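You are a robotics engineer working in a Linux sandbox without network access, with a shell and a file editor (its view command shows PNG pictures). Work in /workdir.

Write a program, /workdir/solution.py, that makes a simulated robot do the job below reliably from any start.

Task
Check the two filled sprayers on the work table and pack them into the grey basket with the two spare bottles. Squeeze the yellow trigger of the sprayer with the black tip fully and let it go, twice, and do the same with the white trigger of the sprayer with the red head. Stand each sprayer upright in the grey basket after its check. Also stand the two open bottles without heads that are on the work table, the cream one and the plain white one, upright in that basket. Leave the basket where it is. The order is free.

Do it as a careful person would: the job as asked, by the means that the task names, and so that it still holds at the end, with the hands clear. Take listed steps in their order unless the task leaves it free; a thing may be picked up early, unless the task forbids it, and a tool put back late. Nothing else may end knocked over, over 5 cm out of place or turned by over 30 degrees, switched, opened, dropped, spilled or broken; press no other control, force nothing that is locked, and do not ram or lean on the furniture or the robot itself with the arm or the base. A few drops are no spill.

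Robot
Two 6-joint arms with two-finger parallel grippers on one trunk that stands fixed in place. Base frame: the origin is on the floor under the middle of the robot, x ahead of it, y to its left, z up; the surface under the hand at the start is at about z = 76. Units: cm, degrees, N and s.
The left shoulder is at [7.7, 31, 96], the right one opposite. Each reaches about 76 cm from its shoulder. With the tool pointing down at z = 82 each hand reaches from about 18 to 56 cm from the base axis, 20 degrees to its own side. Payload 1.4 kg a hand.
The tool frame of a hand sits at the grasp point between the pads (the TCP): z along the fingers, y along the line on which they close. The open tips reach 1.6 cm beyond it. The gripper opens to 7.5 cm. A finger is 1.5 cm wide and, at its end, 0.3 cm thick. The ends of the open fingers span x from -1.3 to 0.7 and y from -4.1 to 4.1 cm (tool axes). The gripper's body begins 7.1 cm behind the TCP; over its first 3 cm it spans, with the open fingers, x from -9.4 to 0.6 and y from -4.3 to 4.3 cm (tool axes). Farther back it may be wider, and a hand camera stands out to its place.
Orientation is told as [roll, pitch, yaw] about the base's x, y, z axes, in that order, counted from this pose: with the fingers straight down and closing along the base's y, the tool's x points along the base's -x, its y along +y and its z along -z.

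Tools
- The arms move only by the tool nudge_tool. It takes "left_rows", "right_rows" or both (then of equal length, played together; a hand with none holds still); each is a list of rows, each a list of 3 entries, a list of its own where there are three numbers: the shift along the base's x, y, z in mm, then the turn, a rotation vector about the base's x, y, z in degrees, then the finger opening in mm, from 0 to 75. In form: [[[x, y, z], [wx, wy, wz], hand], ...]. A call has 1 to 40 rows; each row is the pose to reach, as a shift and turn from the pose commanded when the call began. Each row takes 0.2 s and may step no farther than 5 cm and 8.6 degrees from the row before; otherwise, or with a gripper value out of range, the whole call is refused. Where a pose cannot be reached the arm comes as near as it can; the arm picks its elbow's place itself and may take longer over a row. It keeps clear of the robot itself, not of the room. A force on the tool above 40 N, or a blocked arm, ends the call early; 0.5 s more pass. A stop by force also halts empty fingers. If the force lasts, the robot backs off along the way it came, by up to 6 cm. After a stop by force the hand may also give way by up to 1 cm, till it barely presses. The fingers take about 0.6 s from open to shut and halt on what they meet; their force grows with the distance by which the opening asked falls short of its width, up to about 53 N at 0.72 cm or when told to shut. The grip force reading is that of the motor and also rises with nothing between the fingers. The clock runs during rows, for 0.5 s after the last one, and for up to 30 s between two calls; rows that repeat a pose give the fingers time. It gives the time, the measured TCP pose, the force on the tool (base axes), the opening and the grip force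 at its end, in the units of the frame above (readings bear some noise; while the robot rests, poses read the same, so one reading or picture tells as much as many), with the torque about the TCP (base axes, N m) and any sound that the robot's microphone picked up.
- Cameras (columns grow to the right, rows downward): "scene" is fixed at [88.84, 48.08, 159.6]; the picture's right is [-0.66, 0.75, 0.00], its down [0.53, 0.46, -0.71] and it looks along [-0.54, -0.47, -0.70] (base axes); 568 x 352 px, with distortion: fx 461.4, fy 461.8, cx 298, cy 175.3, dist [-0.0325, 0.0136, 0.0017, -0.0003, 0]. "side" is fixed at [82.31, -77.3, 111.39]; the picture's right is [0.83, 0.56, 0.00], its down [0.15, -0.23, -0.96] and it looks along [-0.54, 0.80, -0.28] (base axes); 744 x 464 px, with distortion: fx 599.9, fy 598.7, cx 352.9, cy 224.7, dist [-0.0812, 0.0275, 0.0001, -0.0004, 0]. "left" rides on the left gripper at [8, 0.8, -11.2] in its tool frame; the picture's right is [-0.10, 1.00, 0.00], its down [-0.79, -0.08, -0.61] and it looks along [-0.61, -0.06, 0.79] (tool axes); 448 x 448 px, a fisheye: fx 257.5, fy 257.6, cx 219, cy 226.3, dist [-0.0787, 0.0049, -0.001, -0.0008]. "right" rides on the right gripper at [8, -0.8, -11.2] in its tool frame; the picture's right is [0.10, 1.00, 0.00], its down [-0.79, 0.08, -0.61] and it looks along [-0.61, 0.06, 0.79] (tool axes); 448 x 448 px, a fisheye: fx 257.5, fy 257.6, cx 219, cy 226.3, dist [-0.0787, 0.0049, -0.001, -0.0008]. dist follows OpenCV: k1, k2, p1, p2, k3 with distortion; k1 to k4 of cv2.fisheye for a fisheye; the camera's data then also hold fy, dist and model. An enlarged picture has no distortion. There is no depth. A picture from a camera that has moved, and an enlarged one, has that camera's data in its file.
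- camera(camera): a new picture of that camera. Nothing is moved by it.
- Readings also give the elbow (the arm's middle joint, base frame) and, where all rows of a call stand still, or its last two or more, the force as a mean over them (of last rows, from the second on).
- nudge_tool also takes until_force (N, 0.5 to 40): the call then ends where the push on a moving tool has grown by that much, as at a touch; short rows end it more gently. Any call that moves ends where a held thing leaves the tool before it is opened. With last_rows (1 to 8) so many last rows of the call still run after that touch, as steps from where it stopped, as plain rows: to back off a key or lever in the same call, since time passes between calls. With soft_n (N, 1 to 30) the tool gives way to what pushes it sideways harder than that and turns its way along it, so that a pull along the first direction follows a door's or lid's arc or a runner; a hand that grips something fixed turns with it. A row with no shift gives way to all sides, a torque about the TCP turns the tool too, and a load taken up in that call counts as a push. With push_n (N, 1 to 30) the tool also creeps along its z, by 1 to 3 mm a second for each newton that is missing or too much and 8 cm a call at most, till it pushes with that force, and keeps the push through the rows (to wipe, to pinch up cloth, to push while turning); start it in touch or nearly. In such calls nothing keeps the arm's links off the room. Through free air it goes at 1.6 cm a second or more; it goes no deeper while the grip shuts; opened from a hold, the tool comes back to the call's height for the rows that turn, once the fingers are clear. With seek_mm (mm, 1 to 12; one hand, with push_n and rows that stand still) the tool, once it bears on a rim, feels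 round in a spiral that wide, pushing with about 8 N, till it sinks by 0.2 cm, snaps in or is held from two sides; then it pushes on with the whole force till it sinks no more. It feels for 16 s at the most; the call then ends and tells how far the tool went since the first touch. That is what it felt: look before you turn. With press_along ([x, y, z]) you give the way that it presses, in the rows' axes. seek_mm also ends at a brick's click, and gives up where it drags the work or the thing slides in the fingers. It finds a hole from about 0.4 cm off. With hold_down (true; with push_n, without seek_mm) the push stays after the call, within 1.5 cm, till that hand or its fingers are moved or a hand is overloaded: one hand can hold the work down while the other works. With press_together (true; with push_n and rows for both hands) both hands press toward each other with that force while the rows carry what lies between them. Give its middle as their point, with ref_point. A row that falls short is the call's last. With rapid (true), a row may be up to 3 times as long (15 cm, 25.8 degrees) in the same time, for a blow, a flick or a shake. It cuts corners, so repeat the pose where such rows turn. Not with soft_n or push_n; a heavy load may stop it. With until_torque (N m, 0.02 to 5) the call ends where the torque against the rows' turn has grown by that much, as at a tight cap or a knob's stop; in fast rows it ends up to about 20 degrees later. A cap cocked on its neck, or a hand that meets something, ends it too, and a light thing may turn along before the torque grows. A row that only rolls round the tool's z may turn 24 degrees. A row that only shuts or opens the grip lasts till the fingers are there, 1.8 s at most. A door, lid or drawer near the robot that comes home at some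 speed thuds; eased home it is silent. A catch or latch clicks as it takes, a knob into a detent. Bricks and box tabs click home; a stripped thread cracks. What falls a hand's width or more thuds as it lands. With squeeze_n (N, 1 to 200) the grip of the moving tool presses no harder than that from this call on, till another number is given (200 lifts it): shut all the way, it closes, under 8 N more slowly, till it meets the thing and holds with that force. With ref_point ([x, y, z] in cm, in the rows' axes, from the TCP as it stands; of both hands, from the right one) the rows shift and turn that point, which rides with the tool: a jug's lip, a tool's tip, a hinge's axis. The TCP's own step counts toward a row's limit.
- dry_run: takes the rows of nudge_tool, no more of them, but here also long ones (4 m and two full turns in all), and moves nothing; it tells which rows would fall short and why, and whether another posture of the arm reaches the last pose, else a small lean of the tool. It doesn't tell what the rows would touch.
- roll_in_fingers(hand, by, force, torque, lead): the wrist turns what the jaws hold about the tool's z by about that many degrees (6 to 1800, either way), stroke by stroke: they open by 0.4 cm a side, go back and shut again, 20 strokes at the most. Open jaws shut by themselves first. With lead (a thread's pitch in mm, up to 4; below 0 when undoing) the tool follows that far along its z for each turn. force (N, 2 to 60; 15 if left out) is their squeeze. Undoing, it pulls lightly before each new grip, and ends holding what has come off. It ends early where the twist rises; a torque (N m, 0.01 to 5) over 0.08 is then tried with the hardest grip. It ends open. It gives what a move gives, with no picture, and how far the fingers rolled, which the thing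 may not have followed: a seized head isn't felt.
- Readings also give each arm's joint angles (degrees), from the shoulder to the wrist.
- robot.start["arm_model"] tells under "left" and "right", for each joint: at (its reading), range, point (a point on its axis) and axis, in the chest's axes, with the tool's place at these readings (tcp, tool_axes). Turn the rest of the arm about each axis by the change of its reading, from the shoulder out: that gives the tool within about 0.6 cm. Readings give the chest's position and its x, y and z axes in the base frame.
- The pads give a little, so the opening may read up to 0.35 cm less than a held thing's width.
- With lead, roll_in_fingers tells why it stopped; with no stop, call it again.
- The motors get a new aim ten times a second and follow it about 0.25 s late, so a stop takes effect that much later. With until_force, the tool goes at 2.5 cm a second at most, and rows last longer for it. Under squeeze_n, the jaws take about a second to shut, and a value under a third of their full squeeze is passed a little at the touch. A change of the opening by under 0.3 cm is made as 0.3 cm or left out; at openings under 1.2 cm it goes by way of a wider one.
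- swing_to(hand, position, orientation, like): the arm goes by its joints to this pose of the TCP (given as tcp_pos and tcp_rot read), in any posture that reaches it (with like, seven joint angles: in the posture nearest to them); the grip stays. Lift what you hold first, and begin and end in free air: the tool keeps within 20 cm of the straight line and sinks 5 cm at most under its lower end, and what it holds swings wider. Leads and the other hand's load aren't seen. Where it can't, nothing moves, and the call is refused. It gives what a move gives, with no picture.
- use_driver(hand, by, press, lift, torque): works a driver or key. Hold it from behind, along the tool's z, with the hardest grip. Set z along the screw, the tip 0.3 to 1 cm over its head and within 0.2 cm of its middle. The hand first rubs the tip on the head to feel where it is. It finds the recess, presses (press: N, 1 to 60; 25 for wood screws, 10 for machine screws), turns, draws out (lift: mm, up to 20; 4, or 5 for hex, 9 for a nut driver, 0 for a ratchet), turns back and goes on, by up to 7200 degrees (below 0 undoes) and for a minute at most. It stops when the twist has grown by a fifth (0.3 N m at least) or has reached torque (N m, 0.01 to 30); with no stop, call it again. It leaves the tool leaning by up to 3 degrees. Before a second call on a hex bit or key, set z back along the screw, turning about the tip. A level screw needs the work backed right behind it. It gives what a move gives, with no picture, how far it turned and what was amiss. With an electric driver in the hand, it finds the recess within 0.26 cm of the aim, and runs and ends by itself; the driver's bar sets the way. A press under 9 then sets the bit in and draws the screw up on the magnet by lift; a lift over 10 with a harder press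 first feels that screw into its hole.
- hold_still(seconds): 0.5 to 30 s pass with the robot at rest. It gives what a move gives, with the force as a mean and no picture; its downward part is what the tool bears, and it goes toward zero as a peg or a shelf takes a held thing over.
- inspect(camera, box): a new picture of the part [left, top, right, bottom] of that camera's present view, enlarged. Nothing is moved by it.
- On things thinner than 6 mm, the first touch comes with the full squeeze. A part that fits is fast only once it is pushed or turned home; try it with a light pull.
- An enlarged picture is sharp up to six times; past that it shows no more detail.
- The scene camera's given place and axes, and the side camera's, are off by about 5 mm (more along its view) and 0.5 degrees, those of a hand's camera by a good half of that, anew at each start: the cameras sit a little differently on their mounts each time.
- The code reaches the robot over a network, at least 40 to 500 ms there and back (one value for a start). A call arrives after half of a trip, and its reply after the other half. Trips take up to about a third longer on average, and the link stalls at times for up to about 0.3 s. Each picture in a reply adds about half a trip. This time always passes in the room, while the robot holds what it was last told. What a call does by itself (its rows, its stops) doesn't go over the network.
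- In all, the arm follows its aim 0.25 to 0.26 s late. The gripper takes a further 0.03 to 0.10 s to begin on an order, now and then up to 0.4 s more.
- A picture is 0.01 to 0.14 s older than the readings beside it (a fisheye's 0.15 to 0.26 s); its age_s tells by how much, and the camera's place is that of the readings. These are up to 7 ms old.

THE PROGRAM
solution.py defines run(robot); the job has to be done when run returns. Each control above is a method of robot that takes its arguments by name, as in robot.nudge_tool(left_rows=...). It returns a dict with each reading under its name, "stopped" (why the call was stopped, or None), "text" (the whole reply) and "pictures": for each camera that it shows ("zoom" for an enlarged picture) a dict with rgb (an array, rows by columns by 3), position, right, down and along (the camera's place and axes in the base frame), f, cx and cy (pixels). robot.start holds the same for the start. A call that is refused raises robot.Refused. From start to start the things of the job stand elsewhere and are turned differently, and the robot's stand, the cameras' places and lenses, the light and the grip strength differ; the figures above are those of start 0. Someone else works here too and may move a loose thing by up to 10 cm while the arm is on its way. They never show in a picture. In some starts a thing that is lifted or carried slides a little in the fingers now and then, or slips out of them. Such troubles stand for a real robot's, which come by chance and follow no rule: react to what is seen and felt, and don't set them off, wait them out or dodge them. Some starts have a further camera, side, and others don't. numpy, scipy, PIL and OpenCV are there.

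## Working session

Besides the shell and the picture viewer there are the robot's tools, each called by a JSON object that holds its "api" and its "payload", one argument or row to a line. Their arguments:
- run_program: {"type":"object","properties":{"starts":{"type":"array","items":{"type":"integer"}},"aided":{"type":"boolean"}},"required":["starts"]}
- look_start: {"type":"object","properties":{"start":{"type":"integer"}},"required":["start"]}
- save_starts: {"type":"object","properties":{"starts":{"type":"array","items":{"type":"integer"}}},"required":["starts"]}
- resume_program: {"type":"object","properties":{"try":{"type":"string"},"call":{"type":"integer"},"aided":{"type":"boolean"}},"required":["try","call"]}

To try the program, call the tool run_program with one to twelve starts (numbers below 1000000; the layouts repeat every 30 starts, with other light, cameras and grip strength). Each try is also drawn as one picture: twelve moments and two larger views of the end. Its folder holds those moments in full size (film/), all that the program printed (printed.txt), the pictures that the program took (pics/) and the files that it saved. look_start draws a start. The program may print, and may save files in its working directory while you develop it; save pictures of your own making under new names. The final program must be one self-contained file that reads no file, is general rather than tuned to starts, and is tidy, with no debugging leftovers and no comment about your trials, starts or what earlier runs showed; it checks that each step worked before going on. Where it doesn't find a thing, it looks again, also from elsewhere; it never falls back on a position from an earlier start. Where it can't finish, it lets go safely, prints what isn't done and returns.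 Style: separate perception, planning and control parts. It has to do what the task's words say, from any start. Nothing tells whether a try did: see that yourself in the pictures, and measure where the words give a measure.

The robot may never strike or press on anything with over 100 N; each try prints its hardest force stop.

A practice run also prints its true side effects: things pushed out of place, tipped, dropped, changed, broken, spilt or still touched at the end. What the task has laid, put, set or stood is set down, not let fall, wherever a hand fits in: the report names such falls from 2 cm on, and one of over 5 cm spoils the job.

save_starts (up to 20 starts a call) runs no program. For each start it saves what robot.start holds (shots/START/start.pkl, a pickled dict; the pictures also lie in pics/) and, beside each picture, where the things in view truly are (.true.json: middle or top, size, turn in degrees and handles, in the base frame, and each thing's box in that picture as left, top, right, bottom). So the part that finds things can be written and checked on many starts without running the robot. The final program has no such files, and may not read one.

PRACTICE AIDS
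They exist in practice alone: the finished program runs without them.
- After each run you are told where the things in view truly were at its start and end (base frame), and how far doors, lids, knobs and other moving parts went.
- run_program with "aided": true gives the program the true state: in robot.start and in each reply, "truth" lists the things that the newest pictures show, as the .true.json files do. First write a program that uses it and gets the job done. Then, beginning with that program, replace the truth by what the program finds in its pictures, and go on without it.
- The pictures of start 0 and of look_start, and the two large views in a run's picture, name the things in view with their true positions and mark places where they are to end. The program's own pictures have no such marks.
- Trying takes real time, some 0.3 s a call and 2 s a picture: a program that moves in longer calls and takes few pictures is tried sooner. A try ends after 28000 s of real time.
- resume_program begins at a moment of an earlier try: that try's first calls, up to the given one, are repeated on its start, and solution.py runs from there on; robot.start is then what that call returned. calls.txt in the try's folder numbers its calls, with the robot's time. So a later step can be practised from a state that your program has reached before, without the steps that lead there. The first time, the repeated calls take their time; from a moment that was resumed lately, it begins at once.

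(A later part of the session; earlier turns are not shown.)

```bash
cd /workdir; cat > tab.py <<'E'
import pickle, json, glob, numpy as np
for i in range(40):
    s=pickle.load(open(f'shots/{i}/start.pkl','rb'))
    th={}
    allt=[]
    for f in sorted(glob.glob(f'shots/{i}/pics/*.true.json')):
        for t in json.load(open(f))['things']:
            key=(t['name'],tuple(t.get('centre',t.get('top'))))
            if key not in th: th[key]=t
    print('==',i, list(s['pictures']), s['left_tcp_pos'], s['left_tcp_rot'], s['right_tcp_pos'], s['right_tcp_rot'], s['chest position'], s['pictures']['scene']['position'], s['pictures']['scene']['rgb'].shape)
    for k,t in sorted(th.items()):
        if 'nozzle' in k[0]: 
            print('    ',k[0],t['now']) if t['now']!=90 else None
            continue
        if 'trigger' in k[0] or k[0]=='grey basket': continue
        print('    ',k[0],k[1],t.get('size'),t.get('yaw'),t.get('foot_top_z'))
E
python3 tab.py | head -220
```

```text
== 0 ['scene', 'right', 'left', 'side'] [27.19, 45.45, 100.99] [0.7, 0.3, 0.0] [33.48, -20.76, 96.45] [0.5, -0.1, 0.0] [-0.02, 0.01, 95.99] [ 88.84  48.08 159.6 ] (352, 568, 3)
     basket (57.1, -1.6, 81.3) [33.3, 24.8, 10.7] 16.0 [76.0, 86.7]
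     black-tipped spray head (37.0, 22.4, 86.8) [8.2, 3.3, 19.9] -90.0 [76.8, 96.7]
     red spray head (37.0, -32.4, 86.8) [8.2, 3.3, 19.9] 90.0 [76.8, 96.7]
     sponge (60.0, 55.0, 77.6) None None None
     spray bottle (37.0, -32.0, 83.7) [9.1, 9.1, 15.5] 90.0 [76.0, 91.5]
     spray bottle (37.0, 22.0, 83.7) [9.1, 9.1, 15.5] -90.0 [76.0, 91.5]
     spray bottle (50.1, -26.2, 83.7) [9.1, 9.1, 15.5] -88.0 [76.0, 91.5]
     spray bottle (53.5, 31.3, 83.7) [9.1, 9.1, 15.5] -11.0 [76.0, 91.5]
== 1 ['scene', 'right', 'left', 'side'] [24.49, 48.62, 96.39] [0.6, 0.0, 0.0] [26.71, -5.69, 96.44] [0.0, -0.3, 0.2] [-0.01, -0.01, 96.0] [ 82.3  -54.94 144.43] (352, 568, 3)
     basket (42.0, 0.5, 81.3) [33.3, 24.8, 10.7] -168.0 [76.0, 86.7]
     black-tipped spray head (37.0, 32.4, 86.8) [8.2, 3.3, 19.9] -90.0 [76.8, 96.7]
     red spray head (37.0, -22.4, 86.8) [8.2, 3.3, 19.9] 90.0 [76.8, 96.7]
     sponge (60.0, 65.0, 77.6) None None None
     spray bottle (37.0, -22.0, 83.7) [9.1, 9.1, 15.5] 90.0 [76.0, 91.5]
     spray bottle (37.0, 32.0, 83.7) [9.1, 9.1, 15.5] -90.0 [76.0, 91.5]
     spray bottle (52.0, -21.0, 83.7) [9.1, 9.1, 15.5] -90.0 [76.0, 91.5]
     spray bottle (66.8, 34.4, 83.7) [9.1, 9.1, 15.5] 173.0 [76.0, 91.5]
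== 2 ['scene', 'right', 'left', 'side'] [29.14, 15.99, 98.57] [-0.3, 0.2, 0.0] [31.72, -9.84, 96.52] [0.2, 0.2, 0.3] [0.01, -0.01, 95.98] [ 85.79 -49.56 135.27] (352, 568, 3)
     basket (35.4, 1.8, 81.3) [33.3, 24.8, 10.7] 83.0 [76.0, 86.7]
     black-tipped spray head (32.0, 32.4, 86.8) [8.2, 3.3, 19.9] -90.0 [76.8, 96.7]
     red spray head (32.0, -22.4, 86.8) [8.2, 3.3, 19.9] 90.0 [76.8, 96.7]
     spray bottle (32.0, -22.0, 83.7) [9.1, 9.1, 15.5] 90.0 [76.0, 91.5]
     spray bottle (32.0, 32.0, 83.7) [9.1, 9.1, 15.5] -90.0 [76.0, 91.5]
     spray bottle (49.1, -23.4, 83.7) [9.1, 9.1, 15.5] -5.0 [76.0, 91.5]
     spray bottle (52.9, 40.5, 83.7) [9.1, 9.1, 15.5] 109.0 [76.0, 91.5]
== 3 ['scene', 'right', 'left', 'side'] [31.04, 12.16, 96.49] [-0.6, -0.2, -0.1] [34.29, -19.46, 96.44] [0.3, 0.1, 0.0] [0.01, 0.01, 96.01] [ 89.58 -48.84 149.83] (352, 568, 3)
     basket (55.0, -1.3, 81.3) [33.3, 24.8, 10.7] -150.0 [76.0, 86.7]
     black-tipped spray head (37.0, 27.4, 86.8) [8.2, 3.3, 19.9] -90.0 [76.8, 96.7]
     red spray head (37.0, -27.4, 86.8) [8.2, 3.3, 19.9] 90.0 [76.8, 96.7]
     spray bottle (37.0, -27.0, 83.7) [9.1, 9.1, 15.5] 90.0 [76.0, 91.5]
     spray bottle (37.0, 27.0, 83.7) [9.1, 9.1, 15.5] -90.0 [76.0, 91.5]
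     spray bottle (48.8, -30.5, 83.7) [9.1, 9.1, 15.5] 4.0 [76.0, 91.5]
     spray bottle (54.2, 27.6, 83.7) [9.1, 9.1, 15.5] -92.0 [76.0, 91.5]
== 4 ['scene', 'right', 'left', 'side'] [25.85, 8.5, 101.69] [-0.7, 0.1, -0.2] [34.75, -18.73, 96.41] [0.4, -0.1, -0.1] [-0.01, -0.0, 96.0] [ 88.36 -19.64 159.88] (352, 568, 3)
     basket (45.9, -1.1, 81.3) [33.3, 24.8, 10.7] -19.0 [76.0, 86.7]
     black-tipped spray head (32.0, 27.4, 86.8) [8.2, 3.3, 19.9] -90.0 [76.8, 96.7]
     red spray head (32.0, -27.4, 86.8) [8.2, 3.3, 19.9] 90.0 [76.8, 96.7]
     spray bottle (32.0, -27.0, 83.7) [9.1, 9.1, 15.5] 90.0 [76.0, 91.5]
     spray bottle (32.0, 27.0, 83.7) [9.1, 9.1, 15.5] -90.0 [76.0, 91.5]
     spray bottle (44.6, -29.4, 83.7) [9.1, 9.1, 15.5] -95.0 [76.0, 91.5]
     spray bottle (59.3, 26.9, 83.7) [9.1, 9.1, 15.5] -160.0 [76.0, 91.5]
== 5 ['scene', 'right', 'left', 'side'] [27.24, 44.61, 96.25] [0.2, 0.7, 0.0] [30.62, -13.45, 96.44] [-0.2, -0.4, 0.2] [0.02, 0.01, 95.99] [ 85.1   54.95 140.44] (352, 568, 3)
     basket (44.2, -4.3, 81.3) [33.3, 24.8, 10.7] -80.0 [76.0, 86.7]
     black-tipped spray head (32.1, 22.3, 86.8) [8.2, 3.3, 19.9] -89.0 [76.8, 96.7]
     red spray head (32.0, -32.4, 86.8) [8.2, 3.3, 19.9] 90.0 [76.8, 96.7]
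     sponge (55.0, 55.0, 77.6) None None None
     spray bottle (32.0, -32.0, 83.7) [9.1, 9.1, 15.5] 90.0 [76.0, 91.5]
     spray bottle (32.1, 21.9, 83.7) [9.1, 9.1, 15.5] -89.0 [76.0, 91.5]
     spray bottle (45.2, -29.9, 83.7) [9.1, 9.1, 15.5] 89.0 [76.0, 91.5]
     spray bottle (50.4, 33.7, 83.7) [9.1, 9.1, 15.5] -91.0 [76.0, 91.5]
== 6 ['scene', 'right', 'left', 'side'] [29.67, 15.15, 96.42] [0.5, 0.4, -0.1] [29.6, -15.45, 100.08] [0.5, -0.2, 0.0] [0.02, 0.02, 95.99] [ 86.45 -15.76 163.59] (352, 568, 3)
     basket (50.6, 2.9, 81.3) [33.3, 24.8, 10.7] 1.0 [76.0, 86.7]
     black-tipped spray head (32.0, 27.4, 86.8) [8.2, 3.3, 19.9] -90.0 [76.8, 96.7]
     red spray head (32.0, -27.4, 86.8) [8.2, 3.3, 19.9] 90.0 [76.8, 96.7]
     spray bottle (32.0, -27.0, 83.7) [9.1, 9.1, 15.5] 90.0 [76.0, 91.5]
     spray bottle (32.0, 27.0, 83.7) [9.1, 9.1, 15.5] -90.0 [76.0, 91.5]
     spray bottle (55.1, -30.9, 83.7) [9.1, 9.1, 15.5] 92.0 [76.0, 91.5]
     spray bottle (55.2, 32.4, 83.7) [9.1, 9.1, 15.5] 91.0 [76.0, 91.5]
== 7 ['scene', 'right', 'left', 'side'] [28.09, 43.55, 96.24] [0.6, -0.1, 0.4] [33.17, -21.31, 96.46] [0.4, -0.1, 0.0] [0.0, 0.01, 95.98] [-25.31 -65.56 175.13] (352, 568, 3)
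     basket (51.9, -8.8, 81.3) [33.3, 24.8, 10.7] -167.0 [76.0, 86.7]
     black-tipped spray head (37.0, 22.4, 86.8) [8.2, 3.3, 19.9] -90.0 [76.8, 96.7]
     red spray head (37.0, -32.4, 86.8) [8.2, 3.3, 19.9] 90.0 [76.8, 96.7]
     sponge (60.0, 55.0, 77.6) None None None
     spray bottle (37.0, -32.0, 83.7) [9.1, 9.1, 15.5] 90.0 [76.0, 91.5]
     spray bottle (37.0, 22.0, 83.7) [9.1, 9.1, 15.5] -90.0 [76.0, 91.5]
     spray bottle (51.3, -35.3, 83.7) [9.1, 9.1, 15.5] -90.0 [76.0, 91.5]
     spray bottle (62.4, 25.5, 83.7) [9.1, 9.1, 15.5] -5.0 [76.0, 91.5]
== 8 ['scene', 'right', 'left', 'side'] [30.19, 14.48, 96.46] [0.2, -0.3, -0.1] [34.99, -17.96, 96.45] [0.3, 0.2, 0.1] [0.01, 0.01, 96.0] [ 82.62 -85.99 164.2 ] (352, 568, 3)
     basket (43.1, -5.9, 81.3) [33.3, 24.8, 10.7] 3.0 [76.0, 86.7]
     black-tipped spray head (37.0, 27.4, 86.8) [8.2, 3.3, 19.9] -90.0 [76.8, 96.7]
     red spray head (37.0, -27.4, 86.8) [8.2, 3.3, 19.9] 90.0 [76.8, 96.7]
     spray bottle (37.0, -27.0, 83.7) [9.1, 9.1, 15.5] 90.0 [76.0, 91.5]
     spray bottle (37.0, 27.0, 83.7) [9.1, 9.1, 15.5] -90.0 [76.0, 91.5]
     spray bottle (54.9, 30.9, 83.7) [9.1, 9.1, 15.5] 108.0 [76.0, 91.5]
     spray bottle (58.4, -26.3, 83.7) [9.1, 9.1, 15.5] 94.0 [76.0, 91.5]
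== 9 ['scene', 'right', 'left', 'side'] [25.68, 9.04, 99.91] [-0.5, 0.1, -0.2] [32.09, -22.89, 96.43] [0.4, -0.1, -0.1] [0.02, -0.01, 96.02] [ 85.99 -61.3  143.69] (352, 568, 3)
     basket (37.8, -0.9, 81.3) [33.3, 24.8, 10.7] 177.0 [76.0, 86.7]
     black-tipped spray head (32.0, 22.4, 86.8) [8.2, 3.3, 19.9] -90.0 [76.8, 96.7]
     red spray head (32.0, -32.4, 86.8) [8.2, 3.3, 19.9] 90.0 [76.8, 96.7]
     spray bottle (32.0, -32.0, 83.7) [9.1, 9.1, 15.5] 90.0 [76.0, 91.5]
     spray bottle (32.0, 22.0, 83.7) [9.1, 9.1, 15.5] -90.0 [76.0, 91.5]
     spray bottle (45.4, -37.9, 83.7) [9.1, 9.1, 15.5] -91.0 [76.0, 91.5]
     spray bottle (57.4, 21.6, 83.7) [9.1, 9.1, 15.5] -107.0 [76.0, 91.5]
== 10 ['scene', 'right', 'left', 'side'] [28.51, 42.8, 96.46] [0.6, 0.0, 0.4] [30.96, -24.06, 100.69] [0.3, 0.7, 0.1] [-0.0, 0.01, 96.01] [ 71.65  70.69 139.97] (352, 568, 3)
     basket (43.7, -4.3, 81.3) [33.3, 24.8, 10.7] 159.0 [76.0, 86.7]
     black-tipped spray head (32.0, 22.4, 86.8) [8.2, 3.3, 19.9] -90.0 [76.8, 96.7]
     red spray head (32.0, -32.4, 86.8) [8.2, 3.3, 19.9] 90.0 [76.8, 96.7]
     sponge (55.0, 55.0, 77.6) None None None
     spray bottle (32.0, -32.0, 83.7) [9.1, 9.1, 15.5] 90.0 [76.0, 91.5]
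     spray bottle (32.0, 22.0, 83.7) [9.1, 9.1, 15.5] -90.0 [76.0, 91.5]
     spray bottle (48.3, -43.1, 83.7) [9.1, 9.1, 15.5] 177.0 [76.0, 91.5]
     spray bottle (60.9, 22.6, 83.7) [9.1, 9.1, 15.5] -76.0 [76.0, 91.5]
== 11 ['scene', 'right', 'left', 'side'] [30.83, 12.24, 96.47] [-0.4, 0.2, -0.3] [30.47, -13.28, 96.38] [0.1, 0.3, 0.1] [-0.01, 0.01, 96.0] [ 70.49  40.02 163.29] (352, 568, 3)
     basket (51.5, -0.9, 81.3) [33.3, 24.8, 10.7] -99.0 [76.0, 86.7]
     black-tipped spray head (37.0, 27.4, 86.8) [8.2, 3.3, 19.9] -90.0 [76.8, 96.7]
     red spray head (37.0, -27.4, 86.8) [8.2, 3.3, 19.9] 90.0 [76.8, 96.7]
     spray bottle (37.0, -27.0, 83.7) [9.1, 9.1, 15.5] 90.0 [76.0, 91.5]
     spray bottle (37.0, 27.0, 83.7) [9.1, 9.1, 15.5] -90.0 [76.0, 91.5]
     spray bottle (50.6, -29.4, 83.7) [9.1, 9.1, 15.5] -2.0 [76.0, 91.5]
     spray bottle (63.6, 30.0, 83.7) [9.1, 9.1, 15.5] 88.0 [76.0, 91.5]
== 12 ['scene', 'right', 'left', 'side'] [26.67, 45.56, 100.65] [0.8, 0.1, 0.1] [30.1, -14.44, 96.46] [0.5, -0.2, -0.1] [-0.0, -0.01, 96.01] [ 95.21  57.22 143.67] (352, 568, 3)
     basket (56.8, -2.7, 81.3) [33.3, 24.8, 10.7] -88.0 [76.0, 86.7]
     black-tipped spray head (42.0, 27.4, 86.8) [8.2, 3.3, 19.9] -90.0 [76.8, 96.7]
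     red spray head (42.0, -27.4, 86.8) [8.2, 3.3, 19.9] 90.0 [76.8, 96.7]
     spray bottle (42.0, -27.0, 83.7) [9.1, 9.1, 15.5] 90.0 [76.0, 91.5]
     spray bottle (42.0, 27.0, 83.7) [9.1, 9.1, 15.5] -90.0 [76.0, 91.5]
     spray bottle (58.0, -32.4, 83.7) [9.1, 9.1, 15.5] -177.0 [76.0, 91.5]
     spray bottle (61.2, 24.5, 83.7) [9.1, 9.1, 15.5] -169.0 [76.0, 91.5]
== 13 ['scene', 'right', 'left', 'side'] [26.76, 45.75, 96.26] [0.7, 0.3, 0.2] [30.03, -14.55, 99.38] [0.3, 0.0, -0.1] [-0.02, 0.01, 96.0] [ 90.59  66.02 140.79] (352, 568, 3)
     basket (53.7, -0.4, 81.3) [33.3, 24.8, 10.7] 23.0 [76.0, 86.7]
     black-tipped spray head (42.0, 27.4, 86.8) [8.2, 3.3, 19.9] -90.0 [76.8, 96.7]
     red spray head (42.0, -27.4, 86.8) [8.2, 3.3, 19.9] 90.0 [76.8, 96.7]
     sponge (65.0, 60.0, 77.6) None None None
     spray bottle (42.0, -27.0, 83.7) [9.1, 9.1, 15.5] 90.0 [76.0, 91.5]
     spray bottle (42.0, 27.0, 83.7) [9.1, 9.1, 15.5] -90.0 [76.0, 91.5]
     spray bottle (53.8, -39.9, 83.7) [9.1, 9.1, 15.5] -1.0 [76.0, 91.5]
     spray bottle (66.1, 29.5, 83.7) [9.1, 9.1, 15.5] -159.0 [76.0, 91.5]
== 14 ['scene', 'right', 'left', 'side'] [31.85, 10.68, 96.46] [0.1, -0.6, 0.0] [29.86, -14.83, 99.44] [0.5, -0.1, 0.1] [0.01, -0.01, 96.03] [ 92.75 -59.4  142.42] (352, 568, 3)
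     basket (58.0, -3.0, 81.3) [33.3, 24.8, 10.7] 11.0 [76.0, 86.7]
     black-tipped spray head (37.0, 27.4, 86.8) [8.2, 3.3, 19.9] -90.0 [76.8, 96.7]
     red spray head (37.0, -27.4, 86.8) [8.2, 3.3, 19.9] 90.0 [76.8, 96.7]
     spray bottle (37.0, -27.0, 83.7) [9.1, 9.1, 15.5] 90.0 [76.0, 91.5]
     spray bottle (37.0, 27.0, 83.7) [9.1, 9.1, 15.5] -90.0 [76.0, 91.5]
     spray bottle (52.8, -36.6, 83.7) [9.1, 9.1, 15.5] -87.0 [76.0, 91.5]
     spray bottle (63.0, 30.2, 83.7) [9.1, 9.1, 15.5] -180.0 [76.0, 91.5]
== 15 ['scene', 'right', 'left', 'side'] [29.03, 16.45, 98.83] [-0.3, 0.2, 0.0] [30.79, -12.51, 96.46] [0.4, 0.1, 0.3] [-0.01, 0.0, 96.0] [ 92.05 -45.38 137.35] (352, 568, 3)
     basket (51.4, 4.0, 81.3) [33.3, 24.8, 10.7] -107.0 [76.0, 86.7]
     black-tipped spray head (37.0, 32.4, 86.8) [8.2, 3.3, 19.9] -90.0 [76.8, 96.7]
     red spray head (37.0, -22.4, 86.8) [8.2, 3.3, 19.9] 90.0 [76.8, 96.7]
     spray bottle (37.0, -22.0, 83.7) [9.1, 9.1, 15.5] 90.0 [76.0, 91.5]
     spray bottle (37.0, 32.0, 83.7) [9.1, 9.1, 15.5] -90.0 [76.0, 91.5]
     spray bottle (48.0, -24.5, 83.7) [9.1, 9.1, 15.5] -95.0 [76.0, 91.5]
     spray bottle (54.8, 32.4, 83.7) [9.1, 9.1, 15.5] -81.0 [76.0, 91.5]
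== 16 ['scene', 'right', 'left', 'side'] [32.94, 21.86, 96.34] [0.3, 0.1, 0.0] [31.19, -11.38, 96.42] [0.4, 0.2, 0.2] [-0.01, 0.01, 95.99] [ 91.09 -19.97 162.09] (352, 568, 3)
     basket (56.7, 4.0, 81.3) [33.3, 24.8, 10.7] 81.0 [76.0, 86.7]
     black-tipped spray head (37.0, 32.4, 86.8) [8.2, 3.3, 19.9] -90.0 [76.8, 96.7]
     red spray head (37.0, -22.4, 86.8) [8.2, 3.3, 19.9] 90.0 [76.8, 96.7]
     spray bottle (37.0, -22.0, 83.7) [9.1, 9.1, 15.5] 90.0 [76.0, 91.5]
     spray bottle (37.0, 32.0, 83.7) [9.1, 9.1, 15.5] -90.0 [76.0, 91.5]
     spray bottle (49.0, -21.1, 83.7) [9.1, 9.1, 15.5] 90.0 [76.0, 91.5]
     spray bottle (58.4, 38.7, 83.7) [9.1, 9.1, 15.5] -174.0 [76.0, 91.5]
== 17 ['scene', 'right', 'left', 'side'] [34.48, 19.36, 96.5] [-0.1, -0.4, -0.1] [31.54, -10.63, 96.49] [0.6, 0.0, 0.0] [0.01, -0.01, 95.99] [ 85.56  57.12 134.81] (352, 568, 3)
     basket (42.0, 1.7, 81.3) [33.3, 24.8, 10.7] -177.0 [76.0, 86.7]
     black-tipped spray head (37.0, 27.4, 86.8) [8.2, 3.3, 19.9] -90.0 [76.8, 96.7]
     red spray head (37.0, -27.4, 86.8) [8.2, 3.3, 19.9] 90.0 [76.8, 96.7]
     spray bottle (37.0, -27.0, 83.7) [9.1, 9.1, 15.5] 90.0 [76.0, 91.5]
     spray bottle (37.0, 27.0, 83.7) [9.1, 9.1, 15.5] -90.0 [76.0, 91.5]
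     spray bottle (49.0, -23.2, 83.7) [9.1, 9.1, 15.5] -175.0 [76.0, 91.5]
     spray bottle (59.8, 25.1, 83.7) [9.1, 9.1, 15.5] -160.0 [76.0, 91.5]
== 18 ['scene', 'right', 'left', 'side'] [30.72, 13.48, 96.48] [0.0, -0.7, 0.0] [30.49, -13.67, 100.46] [-0.1, -0.3, 0.1] [0.03, 0.01, 95.98] [ 93.29 -48.64 138.44] (352, 568, 3)
     basket (51.9, 6.8, 81.3) [33.3, 24.8, 10.7] 1.0 [76.0, 86.7]
     black-tipped spray head (37.0, 27.4, 86.8) [8.2, 3.3, 19.9] -90.0 [76.8, 96.7]
     red spray head (37.0, -27.4, 86.8) [8.2, 3.3, 19.9] 90.0 [76.8, 96.7]
     spray bottle (37.0, -27.0, 83.7) [9.1, 9.1, 15.5] 90.0 [76.0, 91.5]
     spray bottle (37.0, 27.0, 83.7) [9.1, 9.1, 15.5] -90.0 [76.0, 91.5]
     spray bottle (56.6, 32.2, 83.7) [9.1, 9.1, 15.5] 76.0 [76.0, 91.5]
     spray bottle (57.2, -23.7, 83.7) [9.1, 9.1, 15.5] 177.0 [76.0, 91.5]
== 19 ['scene', 'right', 'left', 'side'] [31.89, 10.03, 96.47] [0.0, -0.4, -0.3] [29.09, -16.41, 100.41] [0.5, -0.2, 0.0] [0.01, 0.01, 96.0] [ 86.53 -53.74 143.85] (352, 568, 3)
     basket (52.5, -6.5, 81.3) [33.3, 24.8, 10.7] -85.0 [76.0, 86.7]
     black-tipped spray head (32.0, 27.4, 86.8) [8.2, 3.3, 19.9] -90.0 [76.8, 96.7]
     red spray head (32.0, -27.4, 86.8) [8.2, 3.3, 19.9] 90.0 [76.8, 96.7]
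     spray bottle (32.0, -27.0, 83.7) [9.1, 9.1, 15.5] 90.0 [76.0, 91.5]
     spray bottle (32.0, 27.0, 83.7) [9.1, 9.1, 15.5] -90.0 [76.0, 91.5]
     spray bottle (49.0, -32.7, 83.7) [9.1, 9.1, 15.5] 177.0 [76.0, 91.5]
     spray bottle (57.7, 26.2, 83.7) [9.1, 9.1, 15.5] -81.0 [76.0, 91.5]
== 20 ['scene', 'right', 'left', 'side'] [31.66, 10.18, 96.5] [-0.4, 0.1, -0.3] [30.51, -13.16, 96.37] [0.1, 0.3, 0.1] [0.02, -0.01, 95.99] [ 92.39 -46.97 144.23] (352, 568, 3)
     basket (55.2, -2.2, 81.3) [33.3, 24.8, 10.7] -4.0 [76.0, 86.7]
     black-tipped spray head (37.0, 27.4, 86.8) [8.2, 3.3, 19.9] -90.0 [76.8, 96.7]
     red spray head (37.0, -27.4, 86.8) [8.2, 3.3, 19.9] 90.0 [76.8, 96.7]
     spray bottle (37.0, -27.0, 83.7) [9.1, 9.1, 15.5] 90.0 [76.0, 91.5]
     spray bottle (37.0, 27.0, 83.7) [9.1, 9.1, 15.5] -90.0 [76.0, 91.5]
     spray bottle (48.2, -27.1, 83.7) [9.1, 9.1, 15.5] 93.0 [76.0, 91.5]
     spray bottle (58.2, 22.7, 83.7) [9.1, 9.1, 15.5] 90.0 [76.0, 91.5]
== 21 ['scene', 'right', 'left', 'side'] [29.65, 15.35, 101.09] [-0.5, -0.1, 0.1] [31.38, -11.47, 96.43] [-0.2, -0.3, 0.1] [-0.0, -0.01, 96.0] [ 85.26  77.57 143.02] (352, 568, 3)
     basket (61.9, 9.0, 81.3) [33.3, 24.8, 10.7] 167.0 [76.0, 86.7]
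     black-tipped spray head (42.0, 32.4, 86.8) [8.2, 3.3, 19.9] -90.0 [76.8, 96.7]
     red spray head (42.0, -22.4, 86.8) [8.2, 3.3, 19.9] 90.0 [76.8, 96.7]
     spray bottle (42.0, -22.0, 83.7) [9.1, 9.1, 15.5] 90.0 [76.0, 91.5]
     spray bottle (42.0, 32.0, 83.7) [9.1, 9.1, 15.5] -90.0 [76.0, 91.5]
     spray bottle (64.8, 41.0, 83.7) [9.1, 9.1, 15.5] 94.0 [76.0, 91.5]
     spray bottle (67.8, -21.5, 83.7) [9.1, 9.1, 15.5] -2.0 [76.0, 91.5]
== 22 ['scene', 'right', 'left', 'side'] [30.51, 13.66, 96.51] [0.0, -0.4, -0.1] [26.59, -6.32, 96.53] [0.1, -0.4, 0.2] [0.0, 0.01, 95.99] [ 81.47  53.79 139.91] (352, 568, 3)
     basket (39.9, 2.5, 81.3) [33.3, 24.8, 10.7] -177.0 [76.0, 86.7]
     black-tipped spray head (32.0, 32.4, 86.8) [8.2, 3.3, 19.9] -90.0 [76.8, 96.7]
     red spray head (32.0, -22.4, 86.8) [8.2, 3.3, 19.9] 90.0 [76.8, 96.7]
     spray bottle (32.0, -22.0, 83.7) [9.1, 9.1, 15.5] 90.0 [76.0, 91.5]
     spray bottle (32.0, 32.0, 83.7) [9.1, 9.1, 15.5] -90.0 [76.0, 91.5]
     spray bottle (49.7, -22.8, 83.7) [9.1, 9.1, 15.5] 89.0 [76.0, 91.5]
     spray bottle (50.1, 30.0, 83.7) [9.1, 9.1, 15.5] -9.0 [76.0, 91.5]
== 23 ['scene', 'right', 'left', 'side'] [30.33, 13.86, 96.46] [-0.3, -0.2, -0.2] [30.75, -12.16, 99.79] [-0.2, 0.9, 0.2] [0.0, 0.01, 96.0] [ 79.92  64.55 136.48] (352, 568, 3)
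     basket (46.7, 3.5, 81.3) [33.3, 24.8, 10.7] 173.0 [76.0, 86.7]
     black-tipped spray head (37.0, 27.4, 86.8) [8.2, 3.3, 19.9] -90.0 [76.8, 96.7]
     red spray head (37.0, -27.4, 86.8) [8.2, 3.3, 19.9] 90.0 [76.8, 96.7]
     spray bottle (37.0, -27.0, 83.7) [9.1, 9.1, 15.5] 90.0 [76.0, 91.5]
     spray bottle (37.0, 27.0, 83.7) [9.1, 9.1, 15.5] -90.0 [76.0, 91.5]
     spray bottle (53.8, 27.3, 83.7) [9.1, 9.1, 15.5] -74.0 [76.0, 91.5]
     spray bottle (62.2, -35.2, 83.7) [9.1, 9.1, 15.5] 179.0 [76.0, 91.5]
== 24 ['scene', 'right', 'left', 'side'] [25.81, 46.61, 96.36] [0.1, 0.1, 0.1] [31.21, -11.79, 96.44] [-0.2, -0.2, 0.3] [0.01, 0.01, 96.0] [ 96.78  58.78 141.15] (352, 568, 3)
     basket (48.0, -0.3, 81.3) [33.3, 24.8, 10.7] 84.0 [76.0, 86.7]
     black-tipped spray head (42.0, 27.4, 86.8) [8.2, 3.3, 19.9] -90.0 [76.8, 96.7]
     red spray head (42.0, -27.4, 86.8) [8.2, 3.3, 19.9] 90.0 [76.8, 96.7]
     spray bottle (42.0, -27.0, 83.7) [9.1, 9.1, 15.5] 90.0 [76.0, 91.5]
     spray bottle (42.0, 27.0, 83.7) [9.1, 9.1, 15.5] -90.0 [76.0, 91.5]
     spray bottle (60.1, -24.7, 83.7) [9.1, 9.1, 15.5] -87.0 [76.0, 91.5]
     spray bottle (61.3, 33.3, 83.7) [9.1, 9.1, 15.5] -19.0 [76.0, 91.5]
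== 25 ['scene', 'right', 'left', 'side'] [29.83, 14.87, 101.99] [0.8, 0.4, -0.2] [31.19, -12.2, 96.48] [0.1, -0.5, 0.1] [-0.01, 0.01, 96.0] [-42.54 -98.1  201.74] (352, 568, 3)
     basket (39.7, -0.7, 81.3) [33.3, 24.8, 10.7] 30.0 [76.0, 86.7]
     black-tipped spray head (32.0, 27.4, 86.8) [8.2, 3.3, 19.9] -90.0 [76.8, 96.7]
     red spray head (32.0, -27.4, 86.8) [8.2, 3.3, 19.9] 90.0 [76.8, 96.7]
     spray bottle (32.0, -27.0, 83.7) [9.1, 9.1, 15.5] 90.0 [76.0, 91.5]
     spray bottle (32.0, 27.0, 83.7) [9.1, 9.1, 15.5] -90.0 [76.0, 91.5]
     spray bottle (49.5, -37.2, 83.7) [9.1, 9.1, 15.5] 88.0 [76.0, 91.5]
     spray bottle (57.9, 33.4, 83.7) [9.1, 9.1, 15.5] 79.0 [76.0, 91.5]
== 26 ['scene', 'right', 'left', 'side'] [31.06, 11.87, 99.0] [-0.5, 0.0, -0.3] [34.85, -18.21, 96.63] [0.3, 0.4, 0.1] [0.02, -0.01, 96.0] [ 85.02 -53.02 144.61] (352, 568, 3)
     basket (53.9, 0.9, 81.3) [33.3, 24.8, 10.7] 177.0 [76.0, 86.7]
     black-tipped spray head (37.0, 27.4, 86.8) [8.2, 3.3, 19.9] -90.0 [76.8, 96.7]
     red spray head (37.0, -27.4, 86.8) [8.2, 3.3, 19.9] 90.0 [76.8, 96.7]
     spray bottle (37.0, -27.0, 83.7) [9.1, 9.1, 15.5] 90.0 [76.0, 91.5]
     spray bottle (37.0, 27.0, 83.7) [9.1, 9.1, 15.5] -90.0 [76.0, 91.5]Exception ignored on flushing sys.stdout:
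BrokenPipeError: [Errno 32] Broken pipe
```

```bash
cd /workdir; cat > mont.py <<'E'
import sys, cv2, numpy as np
def mont(files, cols, out, scale=1.0, size=None):
    ims=[cv2.imread(f) for f in files]
    ims=[i if i is not None else np.zeros((10,10,3),np.uint8) for i in ims]
    if size is None:
        h=max(i.shape[0] for i in ims); w=max(i.shape[1] for i in ims)
    else: w,h=size
    rows=(len(ims)+cols-1)//cols
    M=np.zeros((rows*h,cols*w,3),np.uint8)
    for k,i in enumerate(ims):
        s=min(w/i.shape[1],h/i.shape[0])
        if size is not None: i=cv2.resize(i,None,fx=s,fy=s,interpolation=cv2.INTER_AREA)[:h,:w]
        M[k//cols*h:k//cols*h+i.shape[0],k%cols*w:k%cols*w+i.shape[1]]=i
        cv2.putText(M,'/'.join(files[k].split('/')[-3:]).replace('pics/',''),(k%cols*w+3,k//cols*h+14),0,0.45,(0,255,255),1)
    if scale!=1: M=cv2.resize(M,None,fx=scale,fy=scale,interpolation=cv2.INTER_AREA if scale<1 else cv2.INTER_CUBIC)
    cv2.imwrite(out,M)
if __name__=='__main__':
    mont(sys.argv[3:],int(sys.argv[2]),sys.argv[1])
E
mkdir -p v; python3 mont.py v/a.png 3 $(for i in 0 1 2 3 4 5 6 7 8 9 10 11; do echo shots/$i/pics/000_scene.png; done)
```

```text
(no output)
```

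View /workdir/v/a.png

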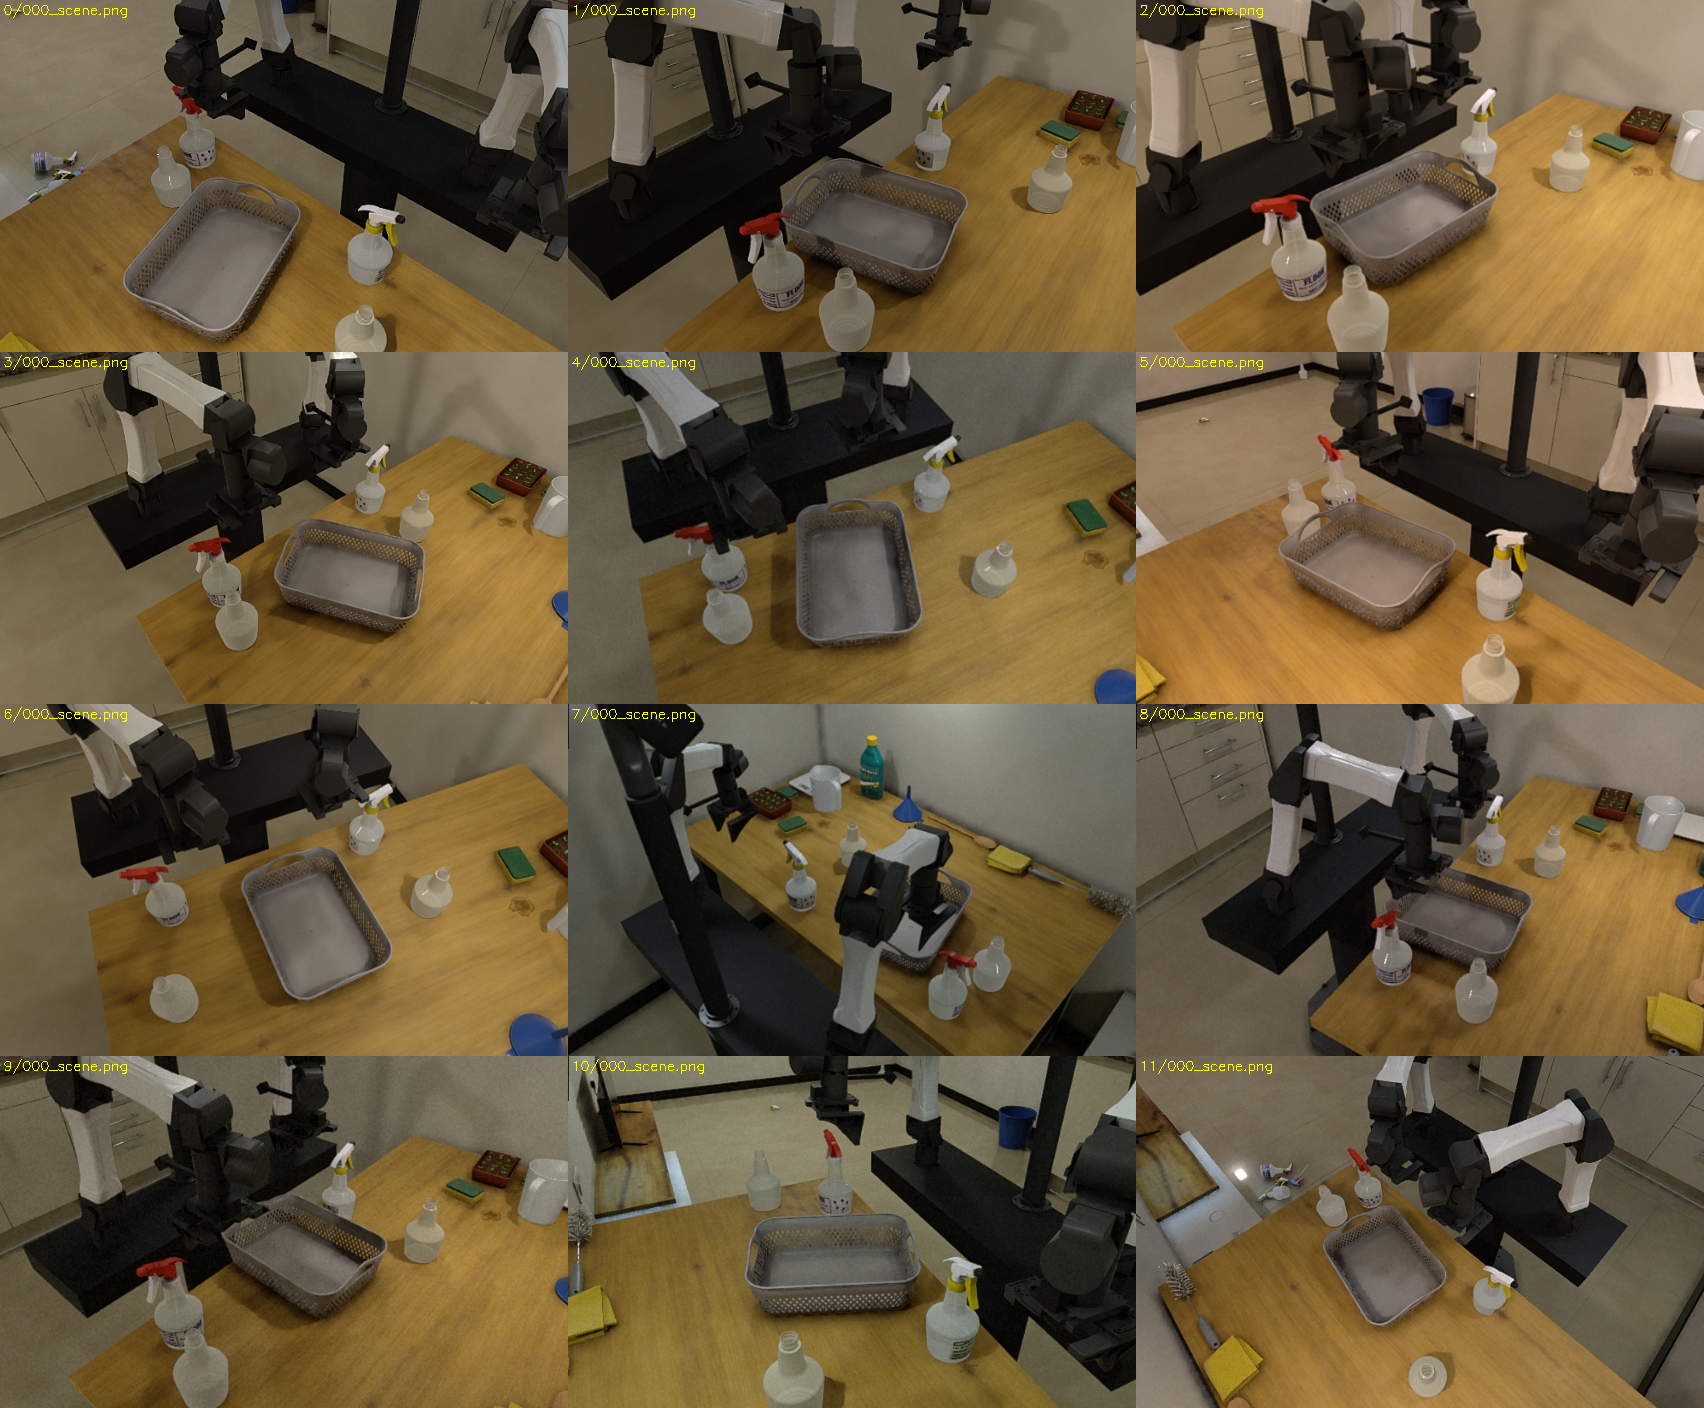

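```bash
cd /workdir; cat > tab.py <<'E'
import pickle, json, glob, numpy as np
def truth(i):
    th={}
    for f in sorted(glob.glob(f'shots/{i}/pics/*.true.json')):
        for t in json.load(open(f))['things']:
            key=(t['name'],tuple(t.get('centre',t.get('top'))))
            if key not in th: th[key]=t
    return list(th.values())
if __name__=='__main__':
  for i in range(24,40):
    s=pickle.load(open(f'shots/{i}/start.pkl','rb'))
    th=truth(i)
    print(i, len(s['pictures']), s['pictures']['scene']['position'], ' '.join(f"{t['name'][:3]}{t['centre'][:2]}{t['yaw'] if t['name']=='basket' else ''}" for t in th if t['name'] in('basket','spray bottle')))
  names=set()
  for i in range(40):
    names|={t['name'] for t in truth(i)}
  print(names)
E
python3 tab.py; python3 - <<'E'
import cv2, numpy as np, json
ims=[]
for i in [0,1,2,3,5,9,10,12]:
    im=cv2.imread(f'/workdir/shots/{i}/pics/000_side.png')
    ims.append(cv2.resize(im,(558,348)))
cv2.imwrite('/workdir/v/a.png',np.vstack([np.hstack(ims[k:k+2]) for k in (0,2,4,6)]))
E
```

```text
24 4 [ 96.78  58.78 141.15] spr[42.0, 27.0] spr[42.0, -27.0] spr[60.1, -24.7] spr[61.3, 33.3] bas[48.0, -0.3]84.0
25 4 [-42.54 -98.1  201.74] spr[32.0, 27.0] spr[32.0, -27.0] spr[49.5, -37.2] spr[57.9, 33.4] bas[39.7, -0.7]30.0
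26 4 [ 85.02 -53.02 144.61] spr[37.0, 27.0] spr[37.0, -27.0] spr[60.4, -27.8] spr[59.9, 34.2] bas[53.9, 0.9]177.0
27 4 [ 90.29 -63.42 139.  ] spr[37.0, 22.0] spr[37.0, -32.0] spr[59.2, -37.1] spr[65.7, 20.3] bas[44.8, -6.9]-3.0
28 4 [ 83.95 -58.47 135.81] spr[32.0, 27.0] spr[32.0, -27.0] spr[47.0, -30.9] spr[60.3, 33.5] bas[35.0, -1.4]93.0
29 4 [ 88.89  -7.1  165.66] spr[32.0, 27.0] spr[32.0, -27.0] spr[58.0, -26.6] spr[55.1, 39.1] bas[46.8, 2.0]-2.0
30 4 [ 90.43  60.85 138.11] spr[37.0, 22.0] spr[37.0, -32.0] spr[50.1, -26.2] spr[53.5, 31.3] bas[57.1, -1.6]16.0
31 4 [ 87.09 -20.78 167.51] spr[37.0, 32.0] spr[37.0, -22.0] spr[52.0, -21.0] spr[66.8, 34.4] bas[42.0, 0.5]-168.0
32 4 [ 84.43  -7.82 164.31] spr[32.0, 32.0] spr[32.0, -22.0] spr[49.1, -23.4] spr[52.9, 40.5] bas[35.4, 1.8]83.0
33 4 [ 93.53 -43.74 150.4 ] spr[37.0, 27.0] spr[37.0, -27.0] spr[48.8, -30.5] spr[54.2, 27.6] bas[55.0, -1.3]-150.0
34 4 [ 82.91 -35.02 157.78] spr[32.0, 27.0] spr[32.0, -27.0] spr[44.6, -29.4] spr[59.3, 26.9] bas[45.9, -1.1]-19.0
35 4 [ 84.84 -51.48 136.03] spr[32.0, 22.0] spr[32.0, -32.0] spr[45.2, -29.9] spr[50.4, 33.7] bas[44.2, -4.3]-80.0
36 4 [ 82.77 -47.31 150.47] spr[32.0, 27.0] spr[32.0, -27.0] spr[55.1, -30.9] spr[55.2, 32.4] bas[50.6, 2.9]1.0
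37 4 [ 86.15 -78.33 178.79] spr[37.0, 22.0] spr[37.0, -32.0] spr[51.3, -35.3] spr[62.4, 25.5] bas[51.9, -8.8]-167.0
38 4 [ 92.61 -33.32 150.42] spr[37.0, 27.0] spr[37.0, -27.0] spr[58.4, -26.3] spr[54.9, 30.9] bas[43.1, -5.9]3.0
39 4 [ 81.55 -38.15 163.42] spr[32.0, 22.0] spr[32.0, -32.0] spr[45.4, -37.9] spr[57.4, 21.6] bas[37.8, -0.9]177.0
{'spray bottle', 'grey basket', 'red spray head', 'black-tipped spray head trigger', 'black-tipped spray head', 'basket', 'black-tipped spray head nozzle', 'red spray head nozzle', 'sponge', 'red spray head trigger'}
```

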